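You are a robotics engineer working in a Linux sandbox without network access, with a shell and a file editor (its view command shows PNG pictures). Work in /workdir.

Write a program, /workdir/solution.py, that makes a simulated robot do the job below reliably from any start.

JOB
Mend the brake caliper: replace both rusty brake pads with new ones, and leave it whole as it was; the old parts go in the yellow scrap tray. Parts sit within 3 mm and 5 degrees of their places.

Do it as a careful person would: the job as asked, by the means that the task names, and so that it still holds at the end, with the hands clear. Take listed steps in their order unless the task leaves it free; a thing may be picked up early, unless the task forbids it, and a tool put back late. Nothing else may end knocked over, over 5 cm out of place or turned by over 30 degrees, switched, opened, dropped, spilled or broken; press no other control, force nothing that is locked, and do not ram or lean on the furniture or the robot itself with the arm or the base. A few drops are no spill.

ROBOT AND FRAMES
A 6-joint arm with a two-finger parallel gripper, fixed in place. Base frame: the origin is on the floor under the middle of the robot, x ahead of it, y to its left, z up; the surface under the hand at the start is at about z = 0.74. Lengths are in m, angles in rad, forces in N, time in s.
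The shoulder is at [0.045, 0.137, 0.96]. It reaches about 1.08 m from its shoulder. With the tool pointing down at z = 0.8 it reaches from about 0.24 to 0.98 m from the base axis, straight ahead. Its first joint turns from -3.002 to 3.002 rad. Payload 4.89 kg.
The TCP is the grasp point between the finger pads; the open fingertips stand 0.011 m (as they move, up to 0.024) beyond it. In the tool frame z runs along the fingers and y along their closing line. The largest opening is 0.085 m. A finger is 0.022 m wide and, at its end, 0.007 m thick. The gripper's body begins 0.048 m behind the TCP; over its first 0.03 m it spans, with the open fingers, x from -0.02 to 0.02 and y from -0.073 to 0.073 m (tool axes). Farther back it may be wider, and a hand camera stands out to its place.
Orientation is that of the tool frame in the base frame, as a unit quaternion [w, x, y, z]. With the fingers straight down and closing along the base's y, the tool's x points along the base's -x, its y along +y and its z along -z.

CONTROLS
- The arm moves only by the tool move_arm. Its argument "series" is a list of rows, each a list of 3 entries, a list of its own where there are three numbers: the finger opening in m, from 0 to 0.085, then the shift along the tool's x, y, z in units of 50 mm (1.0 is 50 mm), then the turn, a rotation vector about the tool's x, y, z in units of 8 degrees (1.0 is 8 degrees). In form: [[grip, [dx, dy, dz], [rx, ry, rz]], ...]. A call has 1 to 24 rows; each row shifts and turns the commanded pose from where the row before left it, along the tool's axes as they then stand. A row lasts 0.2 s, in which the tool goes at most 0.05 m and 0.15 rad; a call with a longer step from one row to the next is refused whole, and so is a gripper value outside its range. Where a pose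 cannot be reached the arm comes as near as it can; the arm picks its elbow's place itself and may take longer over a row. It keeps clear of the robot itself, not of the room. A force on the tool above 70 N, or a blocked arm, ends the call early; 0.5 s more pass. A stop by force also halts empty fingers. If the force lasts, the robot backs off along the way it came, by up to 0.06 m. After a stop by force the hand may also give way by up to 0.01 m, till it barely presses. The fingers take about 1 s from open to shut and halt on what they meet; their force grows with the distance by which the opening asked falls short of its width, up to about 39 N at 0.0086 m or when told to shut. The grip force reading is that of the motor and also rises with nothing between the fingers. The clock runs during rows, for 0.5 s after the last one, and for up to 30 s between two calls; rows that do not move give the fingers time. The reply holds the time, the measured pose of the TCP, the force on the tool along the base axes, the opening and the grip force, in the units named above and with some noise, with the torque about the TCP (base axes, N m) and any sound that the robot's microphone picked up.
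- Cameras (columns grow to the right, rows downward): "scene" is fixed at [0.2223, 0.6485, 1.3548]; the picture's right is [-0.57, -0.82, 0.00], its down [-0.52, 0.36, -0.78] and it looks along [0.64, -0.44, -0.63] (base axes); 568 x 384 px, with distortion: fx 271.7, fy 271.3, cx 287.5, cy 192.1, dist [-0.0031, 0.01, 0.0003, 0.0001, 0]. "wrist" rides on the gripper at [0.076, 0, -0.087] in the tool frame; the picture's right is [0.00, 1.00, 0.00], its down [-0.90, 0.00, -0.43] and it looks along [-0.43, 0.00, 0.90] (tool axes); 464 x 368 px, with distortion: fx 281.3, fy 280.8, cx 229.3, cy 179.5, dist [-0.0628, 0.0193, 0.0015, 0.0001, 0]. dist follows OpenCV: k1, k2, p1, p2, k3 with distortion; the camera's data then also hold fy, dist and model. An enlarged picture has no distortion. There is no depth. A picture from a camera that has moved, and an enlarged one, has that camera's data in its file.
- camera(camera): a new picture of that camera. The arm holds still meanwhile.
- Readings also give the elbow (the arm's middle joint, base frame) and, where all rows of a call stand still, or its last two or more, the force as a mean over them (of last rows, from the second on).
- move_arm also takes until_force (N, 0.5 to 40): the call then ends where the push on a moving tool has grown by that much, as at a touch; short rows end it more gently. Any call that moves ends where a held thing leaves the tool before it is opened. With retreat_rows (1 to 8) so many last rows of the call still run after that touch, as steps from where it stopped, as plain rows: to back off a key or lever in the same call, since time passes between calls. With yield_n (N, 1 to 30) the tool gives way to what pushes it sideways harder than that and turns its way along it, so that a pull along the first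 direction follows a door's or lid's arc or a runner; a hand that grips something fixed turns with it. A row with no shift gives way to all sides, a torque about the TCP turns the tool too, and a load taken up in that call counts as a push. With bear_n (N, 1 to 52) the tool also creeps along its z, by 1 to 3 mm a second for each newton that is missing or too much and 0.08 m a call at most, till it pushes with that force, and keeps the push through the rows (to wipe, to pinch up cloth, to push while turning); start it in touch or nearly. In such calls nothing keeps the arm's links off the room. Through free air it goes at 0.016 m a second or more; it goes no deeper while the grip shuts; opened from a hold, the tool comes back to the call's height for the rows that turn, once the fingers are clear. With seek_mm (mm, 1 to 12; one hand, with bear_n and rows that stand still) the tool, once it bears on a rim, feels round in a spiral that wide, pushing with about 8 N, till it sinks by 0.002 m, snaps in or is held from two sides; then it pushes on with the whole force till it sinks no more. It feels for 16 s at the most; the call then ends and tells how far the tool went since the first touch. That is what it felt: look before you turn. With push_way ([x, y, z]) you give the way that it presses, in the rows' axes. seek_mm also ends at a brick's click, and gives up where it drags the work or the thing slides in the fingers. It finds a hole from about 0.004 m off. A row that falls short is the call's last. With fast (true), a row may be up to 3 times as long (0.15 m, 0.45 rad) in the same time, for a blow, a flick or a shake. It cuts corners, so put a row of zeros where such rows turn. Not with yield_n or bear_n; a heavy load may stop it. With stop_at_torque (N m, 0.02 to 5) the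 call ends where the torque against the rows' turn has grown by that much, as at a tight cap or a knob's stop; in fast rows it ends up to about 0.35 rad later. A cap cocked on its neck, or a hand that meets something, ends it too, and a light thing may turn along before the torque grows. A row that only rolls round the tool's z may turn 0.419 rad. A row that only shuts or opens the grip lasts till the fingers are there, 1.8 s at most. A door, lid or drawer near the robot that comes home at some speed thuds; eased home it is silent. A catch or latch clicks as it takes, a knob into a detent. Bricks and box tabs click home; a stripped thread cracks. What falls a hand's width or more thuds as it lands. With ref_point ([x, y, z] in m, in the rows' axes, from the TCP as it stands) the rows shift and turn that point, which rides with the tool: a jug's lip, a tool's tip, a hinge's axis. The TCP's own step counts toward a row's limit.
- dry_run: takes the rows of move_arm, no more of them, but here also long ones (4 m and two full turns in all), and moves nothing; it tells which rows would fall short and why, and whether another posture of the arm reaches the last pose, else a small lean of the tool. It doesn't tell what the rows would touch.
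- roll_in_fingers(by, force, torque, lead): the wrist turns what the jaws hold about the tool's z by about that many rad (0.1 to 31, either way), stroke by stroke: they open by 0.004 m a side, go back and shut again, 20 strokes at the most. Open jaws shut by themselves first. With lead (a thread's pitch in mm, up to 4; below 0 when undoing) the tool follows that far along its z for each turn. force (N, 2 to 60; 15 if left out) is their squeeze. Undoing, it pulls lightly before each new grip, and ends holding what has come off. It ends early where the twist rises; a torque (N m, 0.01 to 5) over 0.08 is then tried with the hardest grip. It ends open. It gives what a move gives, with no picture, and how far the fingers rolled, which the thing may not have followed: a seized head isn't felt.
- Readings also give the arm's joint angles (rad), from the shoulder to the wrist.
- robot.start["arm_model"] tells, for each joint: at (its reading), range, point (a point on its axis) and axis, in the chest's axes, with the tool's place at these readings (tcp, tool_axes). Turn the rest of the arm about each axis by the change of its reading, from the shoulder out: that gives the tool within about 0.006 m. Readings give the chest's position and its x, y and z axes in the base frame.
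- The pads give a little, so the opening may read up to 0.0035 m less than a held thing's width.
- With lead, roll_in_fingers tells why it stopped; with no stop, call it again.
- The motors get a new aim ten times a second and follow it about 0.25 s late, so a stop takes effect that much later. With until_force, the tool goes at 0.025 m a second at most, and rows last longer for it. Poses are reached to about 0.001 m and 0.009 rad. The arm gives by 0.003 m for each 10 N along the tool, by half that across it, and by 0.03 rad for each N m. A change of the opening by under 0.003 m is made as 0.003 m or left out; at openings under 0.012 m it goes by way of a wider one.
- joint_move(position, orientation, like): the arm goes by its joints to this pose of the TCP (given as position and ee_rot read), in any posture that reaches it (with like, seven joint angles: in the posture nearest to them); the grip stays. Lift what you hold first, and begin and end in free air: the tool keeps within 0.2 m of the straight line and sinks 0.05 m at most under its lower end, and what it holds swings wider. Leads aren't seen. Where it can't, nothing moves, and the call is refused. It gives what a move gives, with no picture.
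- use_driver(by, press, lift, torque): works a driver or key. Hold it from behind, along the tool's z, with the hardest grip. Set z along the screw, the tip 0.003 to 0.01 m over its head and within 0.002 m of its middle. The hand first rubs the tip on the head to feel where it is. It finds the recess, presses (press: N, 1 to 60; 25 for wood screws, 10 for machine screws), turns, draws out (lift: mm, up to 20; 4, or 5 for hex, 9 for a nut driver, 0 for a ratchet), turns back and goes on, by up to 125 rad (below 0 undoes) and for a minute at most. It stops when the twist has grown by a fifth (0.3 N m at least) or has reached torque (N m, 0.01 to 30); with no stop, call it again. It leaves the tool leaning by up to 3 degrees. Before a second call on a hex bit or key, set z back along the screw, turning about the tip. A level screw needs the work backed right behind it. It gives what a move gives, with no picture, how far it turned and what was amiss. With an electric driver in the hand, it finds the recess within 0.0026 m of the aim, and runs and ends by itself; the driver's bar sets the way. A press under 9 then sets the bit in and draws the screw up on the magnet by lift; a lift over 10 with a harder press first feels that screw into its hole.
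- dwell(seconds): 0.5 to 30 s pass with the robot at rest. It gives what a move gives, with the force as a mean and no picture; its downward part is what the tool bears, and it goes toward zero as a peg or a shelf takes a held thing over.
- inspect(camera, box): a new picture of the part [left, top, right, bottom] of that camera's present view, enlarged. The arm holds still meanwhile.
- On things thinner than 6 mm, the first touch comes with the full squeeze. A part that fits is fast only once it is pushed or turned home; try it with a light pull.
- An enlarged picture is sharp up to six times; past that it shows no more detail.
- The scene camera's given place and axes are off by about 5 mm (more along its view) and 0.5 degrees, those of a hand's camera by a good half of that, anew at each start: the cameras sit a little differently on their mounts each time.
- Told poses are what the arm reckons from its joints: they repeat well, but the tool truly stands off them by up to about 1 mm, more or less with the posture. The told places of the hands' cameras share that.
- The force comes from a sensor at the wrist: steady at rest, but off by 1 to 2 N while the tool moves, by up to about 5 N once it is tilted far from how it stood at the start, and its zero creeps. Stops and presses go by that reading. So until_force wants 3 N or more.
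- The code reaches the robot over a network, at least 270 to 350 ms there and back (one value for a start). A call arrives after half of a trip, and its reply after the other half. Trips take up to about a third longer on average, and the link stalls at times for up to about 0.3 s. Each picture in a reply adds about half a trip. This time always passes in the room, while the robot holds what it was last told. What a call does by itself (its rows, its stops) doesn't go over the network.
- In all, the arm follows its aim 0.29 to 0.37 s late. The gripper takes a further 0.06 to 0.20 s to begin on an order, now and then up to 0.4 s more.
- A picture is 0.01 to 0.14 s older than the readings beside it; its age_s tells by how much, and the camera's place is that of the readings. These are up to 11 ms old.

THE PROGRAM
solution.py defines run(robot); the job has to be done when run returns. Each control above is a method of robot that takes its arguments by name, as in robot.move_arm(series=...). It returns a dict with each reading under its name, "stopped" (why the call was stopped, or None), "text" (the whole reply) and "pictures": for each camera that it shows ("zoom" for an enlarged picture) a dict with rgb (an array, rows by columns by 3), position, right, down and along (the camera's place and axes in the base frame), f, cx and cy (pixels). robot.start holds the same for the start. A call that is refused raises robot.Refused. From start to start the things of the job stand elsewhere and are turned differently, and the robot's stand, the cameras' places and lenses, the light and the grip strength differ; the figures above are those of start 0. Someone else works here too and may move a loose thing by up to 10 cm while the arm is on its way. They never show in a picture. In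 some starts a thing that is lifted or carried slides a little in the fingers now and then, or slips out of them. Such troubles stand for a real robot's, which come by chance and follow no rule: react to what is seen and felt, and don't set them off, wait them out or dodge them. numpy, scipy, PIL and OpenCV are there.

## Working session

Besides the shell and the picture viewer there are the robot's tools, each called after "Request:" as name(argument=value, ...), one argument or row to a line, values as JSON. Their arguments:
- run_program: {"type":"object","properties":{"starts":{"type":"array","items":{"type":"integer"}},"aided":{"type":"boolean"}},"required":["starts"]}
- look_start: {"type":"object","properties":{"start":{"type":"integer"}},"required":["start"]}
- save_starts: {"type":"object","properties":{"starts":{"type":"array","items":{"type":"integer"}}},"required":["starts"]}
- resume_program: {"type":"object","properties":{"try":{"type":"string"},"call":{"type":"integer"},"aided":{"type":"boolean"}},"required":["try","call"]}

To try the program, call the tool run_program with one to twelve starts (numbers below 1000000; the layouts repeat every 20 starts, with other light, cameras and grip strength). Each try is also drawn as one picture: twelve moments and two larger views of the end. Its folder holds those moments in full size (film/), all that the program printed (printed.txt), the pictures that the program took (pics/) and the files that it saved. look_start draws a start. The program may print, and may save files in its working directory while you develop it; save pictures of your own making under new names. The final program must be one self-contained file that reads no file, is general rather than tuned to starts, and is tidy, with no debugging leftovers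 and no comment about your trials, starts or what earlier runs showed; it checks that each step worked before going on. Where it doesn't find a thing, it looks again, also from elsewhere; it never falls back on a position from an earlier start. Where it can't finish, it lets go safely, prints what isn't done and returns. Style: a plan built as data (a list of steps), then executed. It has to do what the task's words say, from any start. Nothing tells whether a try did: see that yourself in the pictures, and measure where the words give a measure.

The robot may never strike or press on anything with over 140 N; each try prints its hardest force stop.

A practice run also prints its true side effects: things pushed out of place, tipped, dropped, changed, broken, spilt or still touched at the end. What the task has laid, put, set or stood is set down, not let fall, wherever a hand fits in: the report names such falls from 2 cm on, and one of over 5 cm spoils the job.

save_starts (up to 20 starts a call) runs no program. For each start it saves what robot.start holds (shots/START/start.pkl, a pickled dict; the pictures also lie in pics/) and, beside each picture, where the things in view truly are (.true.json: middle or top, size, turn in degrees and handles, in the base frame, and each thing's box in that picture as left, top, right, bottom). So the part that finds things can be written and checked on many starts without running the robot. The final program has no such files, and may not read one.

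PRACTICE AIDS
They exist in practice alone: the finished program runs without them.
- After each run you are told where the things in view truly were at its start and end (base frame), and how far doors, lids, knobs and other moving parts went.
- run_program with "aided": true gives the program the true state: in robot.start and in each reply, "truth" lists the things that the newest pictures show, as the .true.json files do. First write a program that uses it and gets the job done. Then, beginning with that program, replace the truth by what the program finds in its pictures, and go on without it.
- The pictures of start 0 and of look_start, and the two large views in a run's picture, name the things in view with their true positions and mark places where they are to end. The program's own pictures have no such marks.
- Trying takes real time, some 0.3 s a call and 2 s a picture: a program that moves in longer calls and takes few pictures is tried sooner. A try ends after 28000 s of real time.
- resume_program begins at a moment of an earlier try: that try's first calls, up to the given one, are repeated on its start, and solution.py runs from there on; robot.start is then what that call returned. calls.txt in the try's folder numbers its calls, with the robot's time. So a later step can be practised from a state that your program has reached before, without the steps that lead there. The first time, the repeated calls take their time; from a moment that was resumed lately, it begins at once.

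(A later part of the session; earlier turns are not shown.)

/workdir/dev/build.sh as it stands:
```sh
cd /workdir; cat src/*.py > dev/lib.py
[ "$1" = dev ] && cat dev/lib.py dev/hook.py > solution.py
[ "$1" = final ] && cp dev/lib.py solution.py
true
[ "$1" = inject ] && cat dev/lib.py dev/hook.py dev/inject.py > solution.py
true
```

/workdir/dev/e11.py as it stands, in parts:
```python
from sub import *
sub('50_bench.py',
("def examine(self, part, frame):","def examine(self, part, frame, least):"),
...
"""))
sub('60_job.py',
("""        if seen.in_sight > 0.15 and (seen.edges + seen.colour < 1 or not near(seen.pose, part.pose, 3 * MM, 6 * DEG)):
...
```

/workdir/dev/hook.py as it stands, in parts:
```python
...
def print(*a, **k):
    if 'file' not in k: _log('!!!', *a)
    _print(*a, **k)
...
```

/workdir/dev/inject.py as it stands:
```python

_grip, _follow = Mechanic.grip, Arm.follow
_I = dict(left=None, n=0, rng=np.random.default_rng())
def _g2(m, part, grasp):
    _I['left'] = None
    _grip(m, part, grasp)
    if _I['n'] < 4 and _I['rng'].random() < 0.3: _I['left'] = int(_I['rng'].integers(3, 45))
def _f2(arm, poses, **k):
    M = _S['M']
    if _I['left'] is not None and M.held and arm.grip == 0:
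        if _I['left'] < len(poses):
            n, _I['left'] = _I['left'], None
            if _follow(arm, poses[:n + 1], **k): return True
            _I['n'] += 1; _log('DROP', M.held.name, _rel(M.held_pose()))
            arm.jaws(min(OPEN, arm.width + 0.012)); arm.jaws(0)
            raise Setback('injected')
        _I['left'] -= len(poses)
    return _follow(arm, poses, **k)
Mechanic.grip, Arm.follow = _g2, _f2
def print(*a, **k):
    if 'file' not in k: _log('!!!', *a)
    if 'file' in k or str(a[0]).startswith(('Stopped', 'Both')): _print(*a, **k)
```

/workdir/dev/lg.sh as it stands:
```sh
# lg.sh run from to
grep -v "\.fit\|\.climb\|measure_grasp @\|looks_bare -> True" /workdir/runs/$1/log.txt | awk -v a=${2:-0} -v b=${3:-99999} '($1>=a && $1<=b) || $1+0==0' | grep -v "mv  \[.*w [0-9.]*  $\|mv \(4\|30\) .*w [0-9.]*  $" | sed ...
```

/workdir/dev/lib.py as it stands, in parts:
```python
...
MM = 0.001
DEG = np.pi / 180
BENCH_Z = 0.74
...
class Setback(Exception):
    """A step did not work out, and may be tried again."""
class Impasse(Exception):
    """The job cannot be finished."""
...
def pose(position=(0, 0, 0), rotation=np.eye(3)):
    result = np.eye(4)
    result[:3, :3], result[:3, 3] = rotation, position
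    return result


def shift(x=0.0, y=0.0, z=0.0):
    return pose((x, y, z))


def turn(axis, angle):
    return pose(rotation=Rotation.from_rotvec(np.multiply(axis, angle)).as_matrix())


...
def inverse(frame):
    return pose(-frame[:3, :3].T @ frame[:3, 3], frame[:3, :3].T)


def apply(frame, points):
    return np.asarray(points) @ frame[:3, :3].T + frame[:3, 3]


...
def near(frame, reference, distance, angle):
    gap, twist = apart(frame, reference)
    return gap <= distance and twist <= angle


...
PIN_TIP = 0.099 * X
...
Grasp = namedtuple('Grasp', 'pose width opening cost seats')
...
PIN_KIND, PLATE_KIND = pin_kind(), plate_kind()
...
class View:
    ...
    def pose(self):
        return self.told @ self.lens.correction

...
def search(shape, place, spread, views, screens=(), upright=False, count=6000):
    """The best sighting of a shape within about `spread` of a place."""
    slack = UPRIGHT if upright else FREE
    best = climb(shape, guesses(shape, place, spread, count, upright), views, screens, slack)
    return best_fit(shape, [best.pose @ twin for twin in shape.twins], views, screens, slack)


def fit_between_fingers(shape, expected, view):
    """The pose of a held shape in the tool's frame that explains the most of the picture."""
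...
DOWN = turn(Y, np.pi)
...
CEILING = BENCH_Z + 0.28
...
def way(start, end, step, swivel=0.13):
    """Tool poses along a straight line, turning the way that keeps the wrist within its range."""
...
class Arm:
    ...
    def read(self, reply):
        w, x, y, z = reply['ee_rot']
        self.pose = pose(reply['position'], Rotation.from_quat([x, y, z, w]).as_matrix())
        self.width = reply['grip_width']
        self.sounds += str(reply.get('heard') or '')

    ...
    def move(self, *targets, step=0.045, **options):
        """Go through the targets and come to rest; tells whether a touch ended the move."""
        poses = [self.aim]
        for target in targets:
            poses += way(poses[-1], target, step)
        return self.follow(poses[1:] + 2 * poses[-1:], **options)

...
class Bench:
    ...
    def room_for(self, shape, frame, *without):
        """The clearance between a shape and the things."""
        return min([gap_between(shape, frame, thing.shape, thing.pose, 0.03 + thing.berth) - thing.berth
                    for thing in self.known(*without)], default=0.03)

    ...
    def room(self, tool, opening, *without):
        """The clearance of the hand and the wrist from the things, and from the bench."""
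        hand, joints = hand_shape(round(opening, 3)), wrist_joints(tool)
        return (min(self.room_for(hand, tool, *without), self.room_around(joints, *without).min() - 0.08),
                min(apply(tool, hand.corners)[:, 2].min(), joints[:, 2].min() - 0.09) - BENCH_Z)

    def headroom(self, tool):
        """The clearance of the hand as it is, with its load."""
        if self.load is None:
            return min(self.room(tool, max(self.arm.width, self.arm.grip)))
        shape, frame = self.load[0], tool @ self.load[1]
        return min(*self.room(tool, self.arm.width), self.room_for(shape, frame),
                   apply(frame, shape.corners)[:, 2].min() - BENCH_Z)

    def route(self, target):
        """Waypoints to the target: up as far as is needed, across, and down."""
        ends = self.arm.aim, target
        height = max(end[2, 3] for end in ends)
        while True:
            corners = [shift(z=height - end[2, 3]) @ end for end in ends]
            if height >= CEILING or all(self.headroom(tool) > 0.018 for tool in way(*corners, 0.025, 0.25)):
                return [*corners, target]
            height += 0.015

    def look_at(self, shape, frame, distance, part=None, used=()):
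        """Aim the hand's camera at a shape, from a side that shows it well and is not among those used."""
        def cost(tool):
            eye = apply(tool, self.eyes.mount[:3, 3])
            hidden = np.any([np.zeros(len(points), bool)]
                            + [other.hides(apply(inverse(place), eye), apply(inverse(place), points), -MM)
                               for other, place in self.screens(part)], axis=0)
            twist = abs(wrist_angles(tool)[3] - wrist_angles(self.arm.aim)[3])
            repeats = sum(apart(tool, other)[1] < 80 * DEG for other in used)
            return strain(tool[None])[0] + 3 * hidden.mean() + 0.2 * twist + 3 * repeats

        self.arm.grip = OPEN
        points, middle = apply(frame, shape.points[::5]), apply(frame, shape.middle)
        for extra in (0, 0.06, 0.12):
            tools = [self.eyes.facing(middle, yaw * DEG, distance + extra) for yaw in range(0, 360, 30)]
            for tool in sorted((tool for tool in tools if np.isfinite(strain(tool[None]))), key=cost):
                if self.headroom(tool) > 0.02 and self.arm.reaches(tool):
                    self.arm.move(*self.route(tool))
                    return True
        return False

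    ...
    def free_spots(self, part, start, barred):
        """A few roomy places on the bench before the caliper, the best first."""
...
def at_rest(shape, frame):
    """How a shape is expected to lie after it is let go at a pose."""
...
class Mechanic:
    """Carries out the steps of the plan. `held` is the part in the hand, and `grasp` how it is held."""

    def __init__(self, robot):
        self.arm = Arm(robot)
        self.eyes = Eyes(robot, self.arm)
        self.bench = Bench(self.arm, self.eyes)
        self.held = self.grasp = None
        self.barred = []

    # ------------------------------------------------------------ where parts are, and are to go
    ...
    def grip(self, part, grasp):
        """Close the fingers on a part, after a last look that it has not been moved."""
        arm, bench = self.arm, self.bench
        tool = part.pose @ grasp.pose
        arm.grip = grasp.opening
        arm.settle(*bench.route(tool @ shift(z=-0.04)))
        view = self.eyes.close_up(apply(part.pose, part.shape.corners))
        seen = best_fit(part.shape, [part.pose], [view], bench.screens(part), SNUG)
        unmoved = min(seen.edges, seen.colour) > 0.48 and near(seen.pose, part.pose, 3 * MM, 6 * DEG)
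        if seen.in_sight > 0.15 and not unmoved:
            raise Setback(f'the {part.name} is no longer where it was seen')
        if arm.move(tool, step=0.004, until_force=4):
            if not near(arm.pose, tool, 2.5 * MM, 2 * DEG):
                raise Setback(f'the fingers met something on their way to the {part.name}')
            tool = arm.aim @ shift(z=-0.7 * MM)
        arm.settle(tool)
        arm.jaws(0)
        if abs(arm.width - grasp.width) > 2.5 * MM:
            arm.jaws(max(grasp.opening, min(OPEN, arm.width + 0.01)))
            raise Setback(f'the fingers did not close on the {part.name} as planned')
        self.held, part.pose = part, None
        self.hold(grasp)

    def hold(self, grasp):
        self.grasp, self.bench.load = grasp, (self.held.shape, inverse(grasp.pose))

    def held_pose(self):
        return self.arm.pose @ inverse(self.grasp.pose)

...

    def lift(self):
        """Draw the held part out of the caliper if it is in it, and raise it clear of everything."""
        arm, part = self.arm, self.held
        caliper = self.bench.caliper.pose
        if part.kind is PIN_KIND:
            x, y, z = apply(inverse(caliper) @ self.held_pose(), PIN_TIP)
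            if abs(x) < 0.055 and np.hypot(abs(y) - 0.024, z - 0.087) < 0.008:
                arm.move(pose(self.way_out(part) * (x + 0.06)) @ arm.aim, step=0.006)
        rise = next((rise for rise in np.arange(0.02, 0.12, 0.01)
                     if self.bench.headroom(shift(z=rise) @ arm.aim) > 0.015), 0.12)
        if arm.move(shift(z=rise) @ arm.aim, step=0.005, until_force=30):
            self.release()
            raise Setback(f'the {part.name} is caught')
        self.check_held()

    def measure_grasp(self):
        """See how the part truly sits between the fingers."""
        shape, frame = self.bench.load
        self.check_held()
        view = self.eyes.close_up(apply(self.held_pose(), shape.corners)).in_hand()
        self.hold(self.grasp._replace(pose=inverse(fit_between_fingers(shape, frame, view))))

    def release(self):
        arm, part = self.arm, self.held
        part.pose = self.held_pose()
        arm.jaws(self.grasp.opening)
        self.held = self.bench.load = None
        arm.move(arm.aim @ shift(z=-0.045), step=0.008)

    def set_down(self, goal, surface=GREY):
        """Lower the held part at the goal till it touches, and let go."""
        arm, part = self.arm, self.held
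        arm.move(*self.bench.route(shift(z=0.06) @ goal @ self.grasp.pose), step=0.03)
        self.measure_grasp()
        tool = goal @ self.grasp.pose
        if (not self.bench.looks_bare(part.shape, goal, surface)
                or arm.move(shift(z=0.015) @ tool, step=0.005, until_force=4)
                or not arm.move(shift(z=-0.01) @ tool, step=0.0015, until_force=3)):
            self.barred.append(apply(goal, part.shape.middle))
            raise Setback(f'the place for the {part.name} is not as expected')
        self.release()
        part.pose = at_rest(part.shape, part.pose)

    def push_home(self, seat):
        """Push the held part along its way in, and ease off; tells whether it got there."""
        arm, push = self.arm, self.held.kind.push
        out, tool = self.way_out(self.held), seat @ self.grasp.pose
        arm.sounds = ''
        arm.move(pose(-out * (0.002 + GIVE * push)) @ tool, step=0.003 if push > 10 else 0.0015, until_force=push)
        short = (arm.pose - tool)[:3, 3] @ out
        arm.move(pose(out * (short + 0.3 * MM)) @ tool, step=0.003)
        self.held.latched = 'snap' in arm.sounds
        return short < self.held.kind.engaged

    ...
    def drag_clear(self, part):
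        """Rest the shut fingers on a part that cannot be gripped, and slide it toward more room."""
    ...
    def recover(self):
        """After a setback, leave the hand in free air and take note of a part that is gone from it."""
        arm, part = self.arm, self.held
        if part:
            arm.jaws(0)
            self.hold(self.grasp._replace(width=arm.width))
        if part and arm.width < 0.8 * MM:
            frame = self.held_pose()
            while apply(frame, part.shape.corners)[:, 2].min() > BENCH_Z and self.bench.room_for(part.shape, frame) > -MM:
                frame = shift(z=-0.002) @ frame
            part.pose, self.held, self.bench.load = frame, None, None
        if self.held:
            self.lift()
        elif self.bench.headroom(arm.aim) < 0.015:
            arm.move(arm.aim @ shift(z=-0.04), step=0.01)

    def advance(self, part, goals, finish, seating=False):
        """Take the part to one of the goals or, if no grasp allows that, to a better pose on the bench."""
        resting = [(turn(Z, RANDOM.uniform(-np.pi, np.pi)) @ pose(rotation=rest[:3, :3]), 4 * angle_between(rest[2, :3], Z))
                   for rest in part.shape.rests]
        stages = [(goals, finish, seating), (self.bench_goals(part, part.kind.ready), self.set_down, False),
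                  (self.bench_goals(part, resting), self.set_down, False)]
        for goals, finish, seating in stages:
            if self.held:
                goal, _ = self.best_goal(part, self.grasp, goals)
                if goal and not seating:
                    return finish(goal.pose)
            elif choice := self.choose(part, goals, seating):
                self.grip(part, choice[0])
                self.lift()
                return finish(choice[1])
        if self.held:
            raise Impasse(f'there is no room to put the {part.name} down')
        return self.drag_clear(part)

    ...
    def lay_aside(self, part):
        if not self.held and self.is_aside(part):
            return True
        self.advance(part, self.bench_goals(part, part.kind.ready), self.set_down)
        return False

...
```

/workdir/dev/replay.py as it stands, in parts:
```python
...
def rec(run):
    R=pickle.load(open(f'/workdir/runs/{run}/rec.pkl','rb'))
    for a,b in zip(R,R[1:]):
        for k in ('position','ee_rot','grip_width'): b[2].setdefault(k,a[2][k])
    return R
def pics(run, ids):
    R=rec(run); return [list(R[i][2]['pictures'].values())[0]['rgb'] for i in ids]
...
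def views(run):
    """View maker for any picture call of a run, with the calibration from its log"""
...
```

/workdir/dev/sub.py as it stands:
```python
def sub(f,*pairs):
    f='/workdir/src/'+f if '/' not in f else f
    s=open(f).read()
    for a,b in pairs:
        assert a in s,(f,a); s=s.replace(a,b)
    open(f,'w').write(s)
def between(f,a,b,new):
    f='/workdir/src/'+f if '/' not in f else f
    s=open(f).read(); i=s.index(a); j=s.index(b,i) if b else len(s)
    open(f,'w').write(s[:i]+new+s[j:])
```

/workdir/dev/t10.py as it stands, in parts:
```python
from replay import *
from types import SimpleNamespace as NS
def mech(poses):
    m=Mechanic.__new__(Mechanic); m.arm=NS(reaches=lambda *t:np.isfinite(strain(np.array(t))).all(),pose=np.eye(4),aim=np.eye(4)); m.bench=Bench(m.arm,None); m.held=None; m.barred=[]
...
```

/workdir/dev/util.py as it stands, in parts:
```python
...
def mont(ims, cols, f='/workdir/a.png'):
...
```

Request:
run_program(
  starts=[42,43,44,46,47,48,52,56],
  aided=true,
)

```text
start 42: the program ran to its end; ended at 1102 s after 551 calls; force stops 0; side effects: pad pin is still touched; picture: runs/016_start42/film.png
truly, at the start (base frame, m): new brake pad middle [0.755, -0.426, 0.769], turned -102.0 degrees; new brake pad middle [0.694, -0.264, 0.769], turned -167.0 degrees; anti-rattle plate middle [0.63, -0.07, 0.837], turned -90.0 degrees; retaining pin middle [0.626, -0.046, 0.827], turned -90.0 degrees; retaining pin middle [0.626, -0.094, 0.827], turned -90.0 degrees; rusty brake pad middle [0.607, -0.07, 0.806], turned -90.0 degrees; rusty brake pad middle [0.653, -0.07, 0.806], turned 90.0 degrees; yellow scrap tray top [0.635, 0.18, 0.744], turned -90.0 degrees; pad stand middle [0.6, -0.31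, 0.752], turned -90.0 degrees
truly, at the end (base frame, m): new brake pad middle [0.611, -0.07, 0.806], turned -90.0 degrees; new brake pad middle [0.649, -0.07, 0.806], turned 90.0 degrees; anti-rattle plate middle [0.63, -0.071, 0.837], turned -90.0 degrees; retaining pin middle [0.51, -0.049, 0.83], turned -109.0 degrees; retaining pin middle [0.626, -0.094, 0.827], turned -90.0 degrees; rusty brake pad middle [0.654, 0.22, 0.748], turned -1.0 degrees; rusty brake pad middle [0.654, 0.131, 0.748], turned 179.0 degrees; yellow scrap tray top [0.635, 0.18, 0.744], turned -90.0 degrees; yellow scrap tray middle [0.635, 0.18, 0.755], turned -90.0 degrees; pad stand middle [0.6, -0.31, 0.752], turned -90.0 degrees; brake pad leaflet middle [0.916, -0.108, 0.873], turned -70.0 degrees
Stopped: there is no room to put the left pin down. Not done: drive_home left pin, check plate, check right pin, check left pin
))
         ~~~~^^^^^^^^^^^^^
  File "solution.py", line 1752, in run
    mechanic.withdraw()
    ~~~~~~~~~~~~~~~~~^^
  File "solution.py", line 1715, in withdraw
    self.lay_aside(self.held)
    ~~~~~~~~~~~~~~^^^^^^^^^^^
  File "solution.py", line 1659, in lay_aside
    self.advance(part, self.bench_goals(part, part.kind.ready), self.set_down)
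    ~~~~~~~~~~~~^^^^^^^^^^^^^^^^^^^^^^^^^^^^^^^^^^^^^^^^^^^^^^^^^^^^^^^^^^^^^^
  File "solution.py", line 1647, in advance
    raise Impasse(f'there is no room to put the {part.name} down')
<run_path>.Impasse: there is no room to put the left pin down

start 43: the program ran to its end; ended at 1122 s after 517 calls; force stops 0; side effects: none; picture: runs/016_start43/film.png
truly, at the start (base frame, m): new brake pad middle [0.707, 0.215, 0.769], turned -38.0 degrees; new brake pad middle [0.577, 0.411, 0.769], turned 91.0 degrees; anti-rattle plate middle [0.46, 0.361, 0.837], turned -45.0 degrees; retaining pin middle [0.44, 0.374, 0.827], turned -45.0 degrees; retaining pin middle [0.474, 0.341, 0.827], turned -45.0 degrees; rusty brake pad middle [0.443, 0.344, 0.806], turned -45.0 degrees; rusty brake pad middle [0.476, 0.377, 0.806], turned 135.0 degrees; yellow scrap tray top [0.286, 0.541, 0.744], turned -45.0 degrees; pad stand middle [0.608, 0.17, 0.752], turned -45.0 degrees
truly, at the end (base frame, m): new brake pad middle [0.446, 0.348, 0.806], turned -45.0 degrees; new brake pad middle [0.473, 0.374, 0.806], turned 135.0 degrees; anti-rattle plate middle [0.46, 0.361, 0.837], turned -45.0 degrees; retaining pin middle [0.44, 0.374, 0.827], turned 136.0 degrees; retaining pin middle [0.474, 0.34, 0.827], turned -45.0 degrees; rusty brake pad middle [0.264, 0.591, 0.748], turned 44.0 degrees; rusty brake pad middle [0.335, 0.517, 0.748], turned -135.0 degrees; yellow scrap tray top [0.291, 0.536, 0.744], turned -46.0 degrees; yellow scrap tray middle [0.291, 0.536, 0.755], turned -46.0 degrees; pad stand middle [0.608, 0.17, 0.752], turned -45.0 degrees; brake pad leaflet middle [0.637, 0.636, 0.873], turned -30.0 degrees
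Both pads are replaced, and the caliper is whole again.

start 44: the program ran to its end; ended at 1100 s after 528 calls; force stops 0; side effects: none; picture: runs/016_start44/film.png
truly, at the start (base frame, m): new brake pad middle [0.41, -0.671, 0.769], turned -11.0 degrees; new brake pad middle [0.593, -0.676, 0.769], turned 126.0 degrees; anti-rattle plate middle [0.714, -0.389, 0.837], turned -135.0 degrees; retaining pin middle [0.728, -0.369, 0.827], turned -135.0 degrees; retaining pin middle [0.694, -0.403, 0.827], turned -135.0 degrees; rusty brake pad middle [0.698, -0.372, 0.806], turned -135.0 degrees; rusty brake pad middle [0.731, -0.405, 0.806], turned 45.0 degrees; yellow scrap tray top [0.895, -0.215, 0.744], turned -135.0 degrees; pad stand middle [0.523, -0.537, 0.752], turned -135.0 degrees
truly, at the end (base frame, m): new brake pad middle [0.701, -0.375, 0.806], turned -135.0 degrees; new brake pad middle [0.727, -0.402, 0.806], turned 45.0 degrees; anti-rattle plate middle [0.714, -0.389, 0.837], turned -135.0 degrees; retaining pin middle [0.728, -0.369, 0.827], turned -136.0 degrees; retaining pin middle [0.694, -0.402, 0.827], turned -136.0 degrees; rusty brake pad middle [0.865, -0.244, 0.748], turned -46.0 degrees; rusty brake pad middle [0.942, -0.195, 0.748], turned -45.0 degrees; yellow scrap tray top [0.899, -0.211, 0.744], turned -135.0 degrees; yellow scrap tray middle [0.899, -0.211, 0.755], turned -135.0 degrees; pad stand middle [0.523, -0.537, 0.752], turned -135.0 degrees; brake pad leaflet middle [1.012, -0.512, 0.873], turned -128.0 degrees
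Both pads are replaced, and the caliper is whole again.

start 46: the program ran to its end; ended at 1309 s after 620 calls; force stops 0; side effects: pad worn was dropped, not set down; picture: runs/016_start46/film.png
truly, at the start (base frame, m): new brake pad middle [0.381, 0.418, 0.748], turned -165.0 degrees; new brake pad middle [0.363, 0.326, 0.769], turned 103.0 degrees; anti-rattle plate middle [0.424, 0.537, 0.837], turned -45.0 degrees; retaining pin middle [0.404, 0.551, 0.827], turned -45.0 degrees; retaining pin middle [0.438, 0.517, 0.827], turned -45.0 degrees; rusty brake pad middle [0.408, 0.521, 0.806], turned -45.0 degrees; rusty brake pad middle [0.441, 0.554, 0.806], turned 135.0 degrees; yellow scrap tray top [0.251, 0.718, 0.744], turned -45.0 degrees; pad stand middle [0.573, 0.346, 0.752], turned -45.0 degrees
truly, at the end (base frame, m): new brake pad middle [0.411, 0.524, 0.806], turned -45.0 degrees; new brake pad middle [0.437, 0.551, 0.806], turned 135.0 degrees; anti-rattle plate middle [0.424, 0.538, 0.837], turned -45.0 degrees; retaining pin middle [0.404, 0.551, 0.827], turned -46.0 degrees; retaining pin middle [0.438, 0.517, 0.827], turned -46.0 degrees; rusty brake pad middle [0.234, 0.763, 0.748], turned 45.0 degrees; rusty brake pad middle [0.262, 0.689, 0.748], turned -158.0 degrees; yellow scrap tray top [0.25, 0.72, 0.744], turned -45.0 degrees; yellow scrap tray middle [0.25, 0.72, 0.755], turned -45.0 degrees; pad stand middle [0.573, 0.346, 0.752], turned -45.0 degrees; brake pad leaflet middle [0.622, 0.77, 0.873], turned -38.0 degrees
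Both pads are replaced, and the caliper is whole again.

start 47: the program ran to its end; ended at 1151 s after 559 calls; force stops 0; side effects: none; picture: runs/016_start47/film.png
truly, at the start (base frame, m): new brake pad middle [0.785, -0.226, 0.769], turned -102.0 degrees; new brake pad middle [0.804, -0.362, 0.769], turned 146.0 degrees; anti-rattle plate middle [0.68, -0.07, 0.837], turned -90.0 degrees; retaining pin middle [0.676, -0.046, 0.827], turned -90.0 degrees; retaining pin middle [0.676, -0.094, 0.827], turned -90.0 degrees; rusty brake pad middle [0.657, -0.07, 0.806], turned -90.0 degrees; rusty brake pad middle [0.703, -0.07, 0.806], turned 90.0 degrees; yellow scrap tray top [0.685, 0.18, 0.744], turned -90.0 degrees; yellow scrap tray middle [0.685, 0.18, 0.755], turned -90.0 degrees; pad stand middle [0.65, -0.31, 0.752], turned -90.0 degrees
truly, at the end (base frame, m): new brake pad middle [0.699, -0.069, 0.806], turned 90.0 degrees; new brake pad middle [0.661, -0.07, 0.806], turned -90.0 degrees; anti-rattle plate middle [0.68, -0.07, 0.837], turned -92.0 degrees; retaining pin middle [0.676, -0.046, 0.827], turned -89.0 degrees; retaining pin middle [0.676, -0.094, 0.827], turned -91.0 degrees; rusty brake pad middle [0.684, 0.209, 0.748], turned 3.0 degrees; rusty brake pad middle [0.702, 0.131, 0.748], turned 175.0 degrees; yellow scrap tray top [0.685, 0.18, 0.744], turned -90.0 degrees; yellow scrap tray middle [0.685, 0.18, 0.755], turned -90.0 degrees; brake pad leaflet middle [0.994, -0.085, 0.873], turned -94.0 degrees; pad stand middle [0.65, -0.31, 0.752], turned -90.0 degrees
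Both pads are replaced, and the caliper is whole again.

start 48: the program ran to its end; ended at 1698 s after 797 calls; force stops 0; side effects: none; picture: runs/016_start48/film.png
truly, at the start (base frame, m): new brake pad middle [0.355, 0.386, 0.769], turned -24.0 degrees; new brake pad middle [0.524, 0.222, 0.769], turned -136.0 degrees; anti-rattle plate middle [0.53, 0.431, 0.837], turned -45.0 degrees; yellow scrap tray top [0.357, 0.612, 0.744], turned -45.0 degrees; pad stand middle [0.679, 0.24, 0.752], turned -45.0 degrees
truly, at the end (base frame, m): new brake pad middle [0.517, 0.418, 0.806], turned -45.0 degrees; new brake pad middle [0.544, 0.444, 0.806], turned 135.0 degrees; anti-rattle plate middle [0.529, 0.431, 0.837], turned -45.0 degrees; retaining pin middle [0.51, 0.445, 0.827], turned -46.0 degrees; retaining pin middle [0.544, 0.411, 0.827], turned -46.0 degrees; rusty brake pad middle [0.341, 0.658, 0.748], turned 49.0 degrees; rusty brake pad middle [0.402, 0.595, 0.748], turned -134.0 degrees; yellow scrap tray top [0.357, 0.612, 0.744], turned -45.0 degrees; yellow scrap tray middle [0.357, 0.612, 0.755], turned -45.0 degrees; brake pad leaflet middle [0.697, 0.672, 0.873], turned -25.0 degrees; pad stand middle [0.679, 0.24, 0.752], turned -45.0 degrees
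Both pads are replaced, and the caliper is whole again.

start 52: the program ran to its end; ended at 1254 s after 595 calls; force stops 0; side effects: none; picture: runs/016_start52/film.png
truly, at the start (base frame, m): new brake pad middle [0.367, -0.416, 0.761], turned -44.0 degrees; new brake pad middle [0.36, -0.649, 0.769], turned 99.0 degrees; anti-rattle plate middle [0.502, -0.389, 0.837], turned -135.0 degrees; retaining pin middle [0.516, -0.369, 0.827], turned -135.0 degrees; retaining pin middle [0.482, -0.403, 0.827], turned -135.0 degrees; rusty brake pad middle [0.486, -0.372, 0.806], turned -135.0 degrees; rusty brake pad middle [0.519, -0.405, 0.806], turned 45.0 degrees; yellow scrap tray top [0.682, -0.215, 0.744], turned -135.0 degrees; pad stand middle [0.311, -0.537, 0.752], turned -135.0 degrees
truly, at the end (base frame, m): new brake pad middle [0.488, -0.376, 0.806], turned -135.0 degrees; new brake pad middle [0.515, -0.402, 0.806], turned 45.0 degrees; anti-rattle plate middle [0.502, -0.389, 0.837], turned -135.0 degrees; retaining pin middle [0.516, -0.369, 0.827], turned -135.0 degrees; retaining pin middle [0.482, -0.403, 0.827], turned -134.0 degrees; rusty brake pad middle [0.726, -0.199, 0.748], turned -44.0 degrees; rusty brake pad middle [0.661, -0.265, 0.748], turned 136.0 degrees; yellow scrap tray top [0.682, -0.215, 0.744], turned -135.0 degrees; yellow scrap tray middle [0.682, -0.215, 0.755], turned -135.0 degrees; pad stand middle [0.311, -0.537, 0.752], turned -135.0 degrees; brake pad leaflet middle [0.745, -0.622, 0.873], turned -137.0 degrees
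Both pads are replaced, and the caliper is whole again.

start 56: the program ran to its end; ended at 1266 s after 611 calls; force stops 0; side effects: none; picture: runs/016_start56/film.png
truly, at the start (base frame, m): new brake pad middle [0.502, -0.268, 0.761], turned -44.0 degrees; new brake pad middle [0.647, -0.416, 0.769], turned -147.0 degrees; anti-rattle plate middle [0.644, -0.247, 0.837], turned -135.0 degrees; retaining pin middle [0.657, -0.227, 0.827], turned -135.0 degrees; retaining pin middle [0.624, -0.261, 0.827], turned -135.0 degrees; rusty brake pad middle [0.627, -0.231, 0.806], turned -135.0 degrees; rusty brake pad middle [0.66, -0.264, 0.806], turned 45.0 degrees; yellow scrap tray top [0.824, -0.074, 0.744], turned -135.0 degrees; pad stand middle [0.453, -0.396, 0.752], turned -135.0 degrees
truly, at the end (base frame, m): new brake pad middle [0.63, -0.234, 0.806], turned -135.0 degrees; new brake pad middle [0.657, -0.261, 0.806], turned 45.0 degrees; anti-rattle plate middle [0.643, -0.247, 0.837], turned -135.0 degrees; retaining pin middle [0.658, -0.227, 0.827], turned -135.0 degrees; retaining pin middle [0.624, -0.261, 0.827], turned 46.0 degrees; rusty brake pad middle [0.864, -0.06, 0.748], turned 135.0 degrees; rusty brake pad middle [0.802, -0.124, 0.748], turned -47.0 degrees; yellow scrap tray top [0.824, -0.074, 0.744], turned -135.0 degrees; yellow scrap tray middle [0.824, -0.074, 0.755], turned -135.0 degrees; pad stand middle [0.453, -0.396, 0.752], turned -135.0 degrees; brake pad leaflet middle [0.957, -0.397, 0.873], turned -145.0 degrees
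Both pads are replaced, and the caliper is whole again.
```

```bash
cd /workdir/dev && cat > drops.py <<'E'
import re,glob,sys
for f in sorted(glob.glob(f'/workdir/runs/{sys.argv[1]}*/log.txt')):
    want=False; print(f.split('/')[3])
    for l in open(f):
        l=re.sub(' +',' ',l.strip()); l=re.sub(r'(\d)\.\d\b',r'\1',l)
        if 'DROP' in l: print('  ',l[:70],end=' => '); want=True
        elif want and 'locate ->' in l: print(l.split()[0],re.search(r"\[.*",l).group(0)[:50]); want=False
        elif '!!!' in l and 'injected' not in l and 'Both' not in l: print('    ',l[:120])
E
python drops.py 016; sh lg.sh 016_start42 440 | cut -c1-150 | tail -32
```

```text
016_start42
   265 562 DROP near new pad [121 -354 122 -5 7 -101] => 280 [172 -464 12 -75 59 -58]', 'err [0 0 -0] y-76 t90'
   305 625 DROP near new pad [-169 -357 54 -79 -48 49] => 314 [-163 -361 12 -81 -44 44]', 'err [0 -0 -0] y58 t90
   481 976 DROP left pin [-139 23 86 29 -0 0] => 491 [-144 23 6 28 -7 -17]', 'err [0 0 0] y-106 t93')
     547 1096 !!! drive_home left pin: the left pin did not go in
     551 1102 !!! Stopped: there is no room to put the left pin down. Not done: drive_home left pin, check plate, check right
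016_start43
   63 152 DROP left pin [-216 -239 68 8 -0 0] => 72 [-173 -328 6 28 13 42]', 'err [0 0 0] y-91 t88')
   284 624 DROP near new pad [-24 -0 111 -0 0 -90] => 294 [-23 1 66 -0 2 -90]', 'err [-0 0 0] y-45 t2')
016_start44
   170 357 DROP near rusty pad [-16 39 160 4 3 -102] => 179 [7 114 8 -97 17 -19]', 'err [-0 -1 -0] y-68 t98')
016_start46
   203 448 DROP far rusty pad [23 176 168 6 -54 158] => 221 [-7 220 6 23 115 113]', 'err [-0 -0 -0] y-158 t90'
     319 667 !!! fit near new pad: stopped in row 11: the held thing left the tool
016_start47
   131 276 DROP plate [-170 159 18 0 -0 -0] => 149 [-170 160 14 0 0 -0]', 'err [0 -0 0] y-90 t0')
   173 363 DROP near rusty pad [25 295 85 44 -0 -0] => 182 [3 278 5 90 2 2]', 'err [1 -1 -0] y3 t90')
   247 520 DROP far new pad [24 0 130 -0 0 90] => 256 [24 0 65 -1 -1 90]', 'err [0 -1 -0] y90 t2')
   278 578 DROP near new pad [-24 -0 111 0 0 -90] => 303 [-22 3 89 -14 -7 -89]', 'err [-0 -1 0] y-89 t15')
016_start48
   248 530 DROP far new pad [24 0 105 -0 0 89] => 267 [-163 -165 30 -6 -5 90]', 'err [0 0 0] y135 t8')
   286 605 DROP far new pad [24 0 79 -0 -0 90] =>      288 609 !!! fit far new pad: stopped in row 3: the held thing left the tool
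296 [24 -0 65 -0 -1 90]', 'err [0 0 -1] y135 t2')
   315 658 DROP near new pad [-69 29 146 -2 1 -83] => 336 [-251 -43 2 89 -15 -15]', 'err [-0 0 -0] y26 t90')
   357 737 DROP near new pad [-214 -160 73 -5 5 -89] => 367 [-195 -161 30 -5 6 -88]', 'err [-0 0 0] y-44 t8')
     527 1131 !!! fit plate: the fingers did not close on the plate as planned
016_start52
   97 211 DROP right pin [-158 -23 87 1 -0 0] => 106 [-153 -33 7 -28 -3 -1]', 'err [-0 -0 1] y-46 t93')
   120 258 DROP right pin [-154 -32 101 -27 -3 -1] => 129 [-138 -98 6 -29 -13 39]', 'err [0 -0 -0] y-3 t93')
   147 316 DROP right pin [-157 -144 87 -29 -10 31] => 156 [-118 -133 6 -24 -21 88]', 'err [-0 0 0] y-44 t88'
   254 536 DROP far rusty pad [24 -0 117 0 1 90] => 263 [25 -0 65 -0 -0 89]', 'err [-0 -0 -0] y45 t0')
016_start56
   100 214 DROP right pin [-158 -23 88 0 2 -0] => 109 [-155 -51 6 29 -2 5]', 'err [0 -0 0] y139 t93')
   123 260 DROP right pin [-154 -50 108 29 -2 4] => 132 [-148 -104 6 29 5 33]', 'err [0 -1 0] y77 t93')
   154 324 DROP right pin [-235 159 40 31 0 -0] => 163 [-228 188 7 31 -1 -11]', 'err [0 -1 0] y-56 t88')
   185 381 DROP plate [-170 300 44 0 -0 0] => 194 [-174 298 14 -0 0 2]', 'err [0 -1 0] y-133 t0')
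     259 530 !!! scrap far rusty pad: stopped in row 8: the held thing left the tool
 514 1041 measure_grasp -> slid [0.3 0.6 -0.8 -0.6 2.2 0.3] err [6.9 2.0 12.4] y-115.0 t68
 517 1048 mv 8 [-129.5 23.2 100.0] F [-0.6 -0.1 -1.1] w 5.9 row 3
 519 1049 measure_grasp -> slid [-0.5 -0.5 -0.7 -2.7 1.1 0.2] err [6.8 1.7 12.9] y-112.0 t70
 522 1056 mv 8 [-130.0 24.5 95.1] F [-1.8 0.1 -0.4] w 5.9 row 3
 524 1057 measure_grasp -> slid [-0.3 0.3 -0.5 -0.4 0.6 0.3] err [6.7 2.2 13.1] y-112.0 t70
 529 1067 mv 8 [-129.6 26.7 97.3] F [-1.1 -0.5 -1.1] w 5.9 row 3
 531 1069 measure_grasp -> slid [-1.0 -0.0 -1.2 -1.3 1.0 0.3] err [6.9 2.8 13.6] y-112.0 t68
 535 1077 mv 8 [-129.8 21.9 96.0] F [-2.8 -0.6 -0.1] w 5.9 row 3
 537 1078 measure_grasp -> slid [0.0 0.0 0.3 -1.4 1.2 0.3] err [7.5 3.6 12.6] y-111.0 t69
 542 1088 mv 8 [-130.7 25.0 100.7] F [-1.8 -0.1 -0.7] w 5.9 row 3
 544 1090 measure_grasp -> slid [-0.1 -0.1 -0.1 -0.7 0.5 0.2] err [7.2 2.7 12.7] y-109.0 t70
 546 1094 mv 8 [-131.1 25.1 92.1] F [-2.1 -0.5 -1.1] w 5.9 row 3
 547 1096 !!! drive_home left pin: the left pin did not go in
 551 1102 !!! Stopped: there is no room to put the left pin down. Not done: drive_home left pin, check plate, check right pin, check left pin
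 551 1102 Traceback (most recent call last):
 File "solution.py", line 1826, in run
 try: _run(_Rob(robot))
 ~~~~^^^^^^^^^^^^^
 File "solution.py", line 1752, in run
 mechanic.withdraw()
 ~~~~~~~~~~~~~~~~~^^
 File "solution.py", line 1715, in withdraw
 self.lay_aside(self.held)
 ~~~~~~~~~~~~~~^^^^^^^^^^^
 File "solution.py", line 1659, in lay_aside
 self.advance(part, self.bench_goals(part, part.kind.ready), self.set_down)
 ~~~~~~~~~~~~^^^^^^^^^^^^^^^^^^^^^^^^^^^^^^^^^^^^^^^^^^^^^^^^^^^^^^^^^^^^^^
 File "solution.py", line 1647, in advance
 raise Impasse(f'there is no room to put the {part.name} down')
<run_path>.Impasse: there is no room to put the left pin down

 551 1102 END real 1028 cpu 166
```

```bash
cd /workdir/dev && export OMP_NUM_THREADS=1; sh lg.sh 016_start42 491 513 | cut -c1-150; sh lg.sh 016_start47 303 335 | cut -c1-150;  sh lg.sh 016_start48 505 600 | grep -v search | cut -c1-150 | head -12; python - <<'E'
from replay import *
V,C,R=views('016_start42')
import re
t=open('/workdir/runs/016_start42/log.txt').read()
ids=[int(a) for a in re.findall(r'(\d+) +\d+ +measure_grasp ->',t) if int(a)>491][:3]
mont(pics('016_start42',ids),len(ids))
for i in range(546,552): print(i,R[i][0],R[i][2]['text'][-150:].replace('\n',' '))
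E
```

```text
 491 995 locate -> ('left pin', '[-144.5 23.3 6.8 28.4 -7.9 -17.1]', 'err [0.2 0.3 0.6] y-106.0 t93')
 493 995 choose -> ('w6 o21 [28.0 0.0 20.4 0.0 173.9 -46.6] c1.5', 'tilt 3 0', '[-87.0 24.0 87.0 30.0 -0.0 0.0]')
 508 1031 measure_grasp -> slid [-7.8 0.8 -13.1 -3.5 10.8 0.5] err [9.6 0.5 11.4] y-124.0 t58
 512 1039 mv 8 [-128.3 23.9 97.5] F [-0.2 0.5 -1.0] w 5.9 row 3
 File "solution.py", line 1826, in run
 try: _run(_Rob(robot))
 ~~~~^^^^^^^^^^^^^
 File "solution.py", line 1752, in run
 mechanic.withdraw()
 ~~~~~~~~~~~~~~~~~^^
 File "solution.py", line 1715, in withdraw
 self.lay_aside(self.held)
 ~~~~~~~~~~~~~~^^^^^^^^^^^
 File "solution.py", line 1659, in lay_aside
 self.advance(part, self.bench_goals(part, part.kind.ready), self.set_down)
 ~~~~~~~~~~~~^^^^^^^^^^^^^^^^^^^^^^^^^^^^^^^^^^^^^^^^^^^^^^^^^^^^^^^^^^^^^^
 File "solution.py", line 1647, in advance
 raise Impasse(f'there is no room to put the {part.name} down')
<run_path>.Impasse: there is no room to put the left pin down

 303 624 locate -> ('near new pad', '[-22.3 3.5 89.4 -14.9 -7.3 -89.2]', 'err [-0.0 -1.0 0.2] y-89.0 t15')
 307 624 choose -> ('w5 o20 [0.0 0.0 41.4 0.0 180.0 0.0] c0.8', 'tilt 15 0', '[-24.5 0.0 66.0 0.0 -0.0 -90.0]')
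 319 653 measure_grasp -> slid [-0.1 -0.3 -0.3 -0.0 0.7 0.1] err [0.4 -1.2 -0.2] y-90.0 t0
 322 663 mv 8 [-24.4 0.2 119.2] F [-0.3 -0.3 -2.0] w 4.7 
 323 666 mv 7 [-24.4 -0.4 107.2] F [-1.4 -0.1 6.5] w 4.7 row 13
 324 668 release [-24.6 -1.0 66.3 -0.0 -0.0 -89.9]
 333 684 locate -> ('near new pad', '[-23.8 0.6 67.7 0.1 1.6 -89.8]', 'err [0.5 0.2 1.8] y-90.0 t1')
 333 684 perform =========== fit plate (real 642 cpu 119)
 511 1100 locate -> ('plate', '[-82.4 -173.9 19.0 -171.5 41.0 -26.9]', 'err [0.3 0.3 -0.6] y109.0 t162')
 511 1100 choose -> None
 511 1100 choose -> None
 517 1100 choose -> ('w62 o77 [8.0 0.0 17.6 -0.0 -0.0 -90.0] c2.9', 'tilt 17 49', '[-170.5 -140.2 14.8 -111.5 77.3 -35.2]')
 527 1131 !!! fit plate: the fingers did not close on the plate as planned
 534 1143 locate -> ('plate', '[-78.5 -176.6 19.9 -168.3 40.3 -28.5]', 'err [-0.0 0.4 0.2] y109.0 t160')
 534 1143 choose -> None
 534 1143 choose -> None
 540 1143 choose -> ('w62 o77 [-0.3 0.0 17.6 11.8 11.8 89.4] c2.4', 'tilt 18 34', '[-169.5 -139.8 14.8 -86.3 -112.6 51.3]')
 554 1180 measure_grasp -> slid [-0.3 -0.2 0.6 0.0 0.1 0.0] err [0.7 -0.0 -0.6] y-120.0 t131
 557 1189 mv 3 [-160.4 -137.3 30.3] F [-0.7 1.8 0.6] w 62.0 row 13
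 557 1189 release [-169.8 -140.0 14.9 -86.2 -112.3 51.5]
546 move_arm ] stopped in row 3: the force on the tool changed by as much as was asked; the commanded pose now lies on the row's line, as far along as the tool got
547 move_arm a turn about the tool's z of: [3.316, -2.618] chest position: [-0.0001, -0.0001, 0.96] chest axes: [[1.0, 0.0, 0.0], [0.0, 1.0, 0.0], [0.0, 0.0, 1.0]]
548 move_arm a turn about the tool's z of: [3.316, -2.618] chest position: [-0.0001, -0.0001, 0.96] chest axes: [[1.0, 0.0, 0.0], [0.0, 1.0, 0.0], [0.0, 0.0, 1.0]]
549 move_arm a turn about the tool's z of: [3.491, -2.618] chest position: [-0.0001, -0.0001, 0.96] chest axes: [[1.0, 0.0, 0.0], [0.0, 1.0, 0.0], [0.0, 0.0, 1.0]]
550 move_arm a turn about the tool's z of: [3.491, -2.618] chest position: [-0.0001, -0.0001, 0.96] chest axes: [[1.0, 0.0, 0.0], [0.0, 1.0, 0.0], [0.0, 0.0, 1.0]]
551 dry_run every row is in reach
```

View /workdir/a.png

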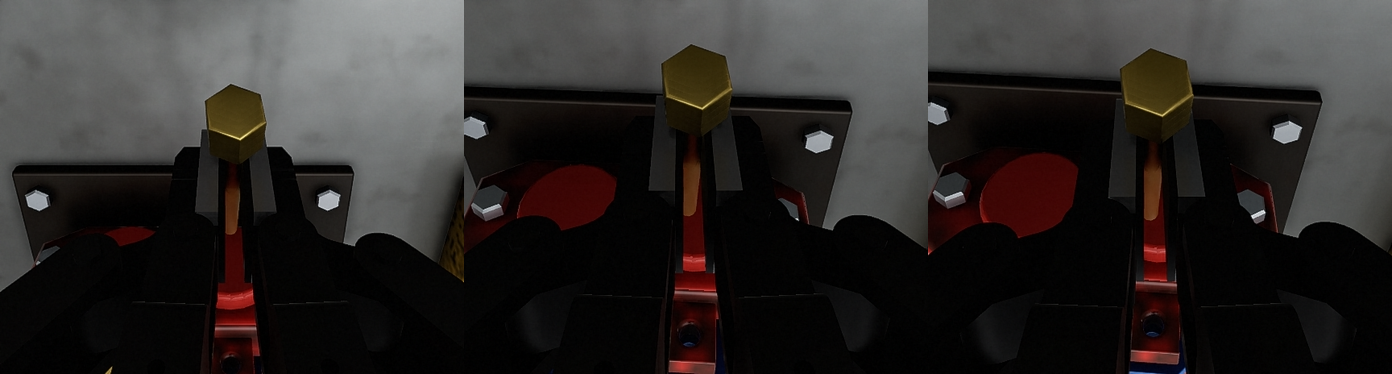

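```bash
cd /workdir/dev && export OMP_NUM_THREADS=1 && cp -r ../src ../src_v2 && cat > e12.py <<'E'
from sub import *
between('50_bench.py','    def route(','    def look_at(','''    def rise(self, tool):
        """How far a tool pose has to be raised for the hand and its load to be well clear."""
        most = max(0, CEILING - tool[2, 3])
        return next((rise for rise in np.arange(0, most, 0.012) if self.headroom(shift(z=rise) @ tool) > 0.018), most)

    def route(self, target):
        """Waypoints to the target: up, across and down. A load is carried no higher than it has to be."""
        start = self.arm.aim
        height = min(start[2, 3] + 0.045, target[2, 3]) if self.load else max(start[2, 3], target[2, 3])
        ends = [shift(z=height - end[2, 3]) @ end for end in (start, target)]
        tools = [ends[0], *way(*ends, 0.025, 0.25)]
        rises = [self.rise(tool) for tool in tools]
        if self.load:
            return [shift(z=max(rises[max(0, k - 1):k + 2])) @ tool for k, tool in enumerate(tools)] + [target]
        return [shift(z=max(rises)) @ end for end in ends] + [target]

''')
sub('60_job.py',
("""        self.held = self.grasp = None
        self.barred = []
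""","""        self.held = self.grasp = self.planned = None
        self.barred = []
"""),
("`held` is the part in the hand, and `grasp` how it is held.","""

    `held` is the part in the hand, `grasp` how it is held, and `planned` how it was meant to be.
    `barred` are places where it could not be set down.
    """.replace("\n\n","\n\n",1)),
("steps of the plan. \n","steps of the plan.\n"),
("        self.held, part.pose = part, None\n","        self.held, self.planned, part.pose = part, grasp, None\n"),
("    def lift(self):",'''    def is_askew(self):
        return not near(inverse(self.grasp.pose), inverse(self.planned.pose), 0.01, 12 * DEG)

    def sidestep(self):
        """A shift that takes the held part out of its holes, or from under anything that overhangs it."""
        def snags(offset):
            moves = [offset / 2] + [offset + rise * Z for rise in np.arange(0, 0.08, 0.006)]
            return sum(max(0, -MM - self.bench.room_for(part.shape, pose(move) @ frame)) for move in moves)

        part, frame = self.held, self.held_pose()
        x, y, z = apply(inverse(self.bench.caliper.pose) @ frame, PIN_TIP)
        if part.kind is PIN_KIND and abs(x) < 0.055 and np.hypot(abs(y) - 0.024, z - 0.087) < 0.008:
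            return -frame[:3, 0] * (x + 0.06)
        if snags(0 * Z) == 0:
            return 0 * Z
        offsets = [apply(turn(Z, angle * DEG), (far, 0, 0.002)) for far in (0.015, 0.03) for angle in range(0, 360, 30)]
        offsets = [each for each in offsets if min(self.bench.room(pose(each) @ self.arm.aim, self.arm.width)) > 0]
        return min([0 * Z, *offsets], key=lambda each: snags(each) + 0.1 * np.linalg.norm(each))

    def lift(self):'''))
between('60_job.py','        """Draw the held part out of the caliper if it is in it','            self.release()\n            raise Setback(f\'the {part.name} is caught','''        """Free the held part, and raise it clear of everything."""
        arm, part, offset = self.arm, self.held, self.sidestep()
        if offset.any():
            arm.move(pose(offset) @ arm.aim, step=0.006)
        if arm.move(shift(z=max(0.02, self.bench.rise(arm.aim))) @ arm.aim, step=0.005, until_force=30):
''')
sub('60_job.py',
("""        self.hold(self.grasp._replace(pose=inverse(fit_between_fingers(shape, frame, view))))
""","""        self.hold(self.grasp._replace(pose=inverse(fit_between_fingers(shape, frame, view))))
        if self.is_askew():
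            raise Setback(f'the {self.held.name} has slid far in the fingers')
"""),
("route(shift(z=0.06) @ goal","route(shift(z=0.045) @ goal"),
("    def push_home(",'''    def lay_down(self):
        """Lower the held part onto a free spot, however it sits in the fingers, and let go at the first touch."""
        arm, part = self.arm, self.held
        spot = self.bench.free_spots(part, arm.pose[:3, 3], self.barred)[0]
        tool = pose(spot + 0.12 * Z, self.bench.caliper.pose[:3, :3]) @ DOWN
        arm.move(*self.bench.route(tool), step=0.03)
        arm.move(shift(z=-0.105) @ arm.aim, step=0.002, until_force=3)
        self.release()
        part.pose, self.barred = at_rest(part.shape, part.pose), []

    def push_home('''),
("""        stages = [(goals, finish, seating)""","""        if self.held and (self.is_askew() or len(self.barred) > 2):
            return self.lay_down()
        stages = [(goals, finish, seating)"""),
("""        if self.held:
            raise Impasse(f'there is no room to put the {part.name} down')
        return self.drag_clear(part)
""","""        return self.lay_down() if self.held else self.drag_clear(part)
"""),
("                self.lay_aside(self.held)\n","                self.lay_down()\n"))
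E
python e12.py; sh build.sh inject; grep -n -A6 "^class Mechanic" lib.py; cat > t11.py <<'E'
from t10 import *
import glob
for d in sorted(glob.glob('/workdir/runs/016*')):
  R=rec(d.split('/')[-1])
  for e in R[0][1]['examine']:
    if e.get('result') is None: continue
    m=mech(e['poses']); p=m.bench.parts[e['name']]; p.pose=None; m.held=p
    tool=pose(apply(e['result'],p.shape.middle)+.06*Z,m.bench.caliper.pose[:3,:3])@DOWN
    m.arm.aim=m.arm.pose=tool; m.arm.width=.006; m.grasp=Grasp(inverse(e['result'])@tool,0,0,0,0)
    o=m.sidestep()
    if o.any() and np.linalg.norm(o)<.04: print(d[-7:],e['first'],e['name'],dmm(inverse(m.bench.caliper.pose)@e['result']).round(),(o@m.bench.caliper.pose[:3,:3]*1000).round())
E
python t11.py
```

```text
1349:class Mechanic:
1350-    """Carries out the steps of the plan.
1351-
1352-    `held` is the part in the hand, `grasp` how it is held, and `planned` how it was meant to be.
1353-    `barred` are places where it could not be set down.
1354-    """
1355-
start42 485 left pin [-145.   23.    7.   28.   -8.  -17.] [-8. 13.  2.]
start43 174 near rusty pad [ 25. 291.   5.  90.  -0.  -0.] [ 11. -11.   2.]
start44 173 near rusty pad [  8. 114.   9. -98.  17. -20.] [29. -8.  2.]
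start46 329 near new pad [-63. 112.  17. -72.  73. -84.] [-14.  -4.   2.]
start47 176 near rusty pad [  3. 278.   6.  91.   2.   2.] [15.  0.  2.]
start47 364 plate [ 0. -0. 95.  0. -0.  0.] [  0. -15.   2.]
start47 486 plate [-0. -0. 95.  0. -0. -2.] [-0. 15.  2.]
start48 171 near rusty pad [ 28. 294.   5.  90.   4.   3.] [ 11. -11.   2.]
start52 100 right pin [-153.  -34.    7.  152.   -2.    5.] [-4. 14.  2.]
start52 150 right pin [-118. -134.    7.  110.  111.   27.] [-4. 14.  2.]
start52 220 near rusty pad [ 25. 292.   6.  89.   1.   1.] [11. 11.  2.]
start52 282 far rusty pad [  25.  200.    8.   -1.  126. -127.] [11. 11.  2.]
start56 290 far rusty pad [ 25. 200.   5.  89.  -1.  -2.] [11. 11.  2.]
```

```bash
cd /workdir/dev && export OMP_NUM_THREADS=1 && cat > e13.py <<'E'
from sub import *
sub('60_job.py',
("""            moves = [offset / 2] + [offset + rise * Z for rise in np.arange(0, 0.08, 0.006)]
            return sum(max(0, -MM - self.bench.room_for(part.shape, pose(move) @ frame)) for move in moves)
""","""            moves = [offset + rise * Z for rise in np.arange(0.006, 0.08, 0.006)]
            return sum(max(0, 2 * MM - self.bench.room_for(part.shape, pose(move) @ frame)) for move in moves)
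"""),
("if snags(0 * Z) == 0:","if apply(frame, part.shape.corners)[:, 2].min() > BENCH_Z + 0.02 or snags(0 * Z) == 0:"),
("            arm.move(pose(offset) @ arm.aim, step=0.006)\n","            arm.move(pose(offset) @ arm.aim, step=0.005, until_force=40)\n"))
E
python e13.py; python t11.py; sh build.sh inject
```

```text
start42 485 left pin [-145.   23.    7.   28.   -8.  -17.] [-13.   7.   2.]
start44 173 near rusty pad [  8. 114.   9. -98.  17. -20.] [ 4. 15.  2.]
start46 329 near new pad [-63. 112.  17. -72.  73. -84.] [-14.  -4.   2.]
start48 528 plate [ -79. -177.   20. -168.   40.  -28.] [-11.  11.   2.]
start52 100 right pin [-153.  -34.    7.  152.   -2.    5.] [-4. 14.  2.]
start52 150 right pin [-118. -134.    7.  110.  111.   27.] [-11.  11.   2.]
start56 103 right pin [-155.  -52.    7. -150.   -7.   -3.] [-4. 14.  2.]
start56 126 right pin [-148. -104.    7. -144.  -44.    7.] [ 4. 15.  2.]
```

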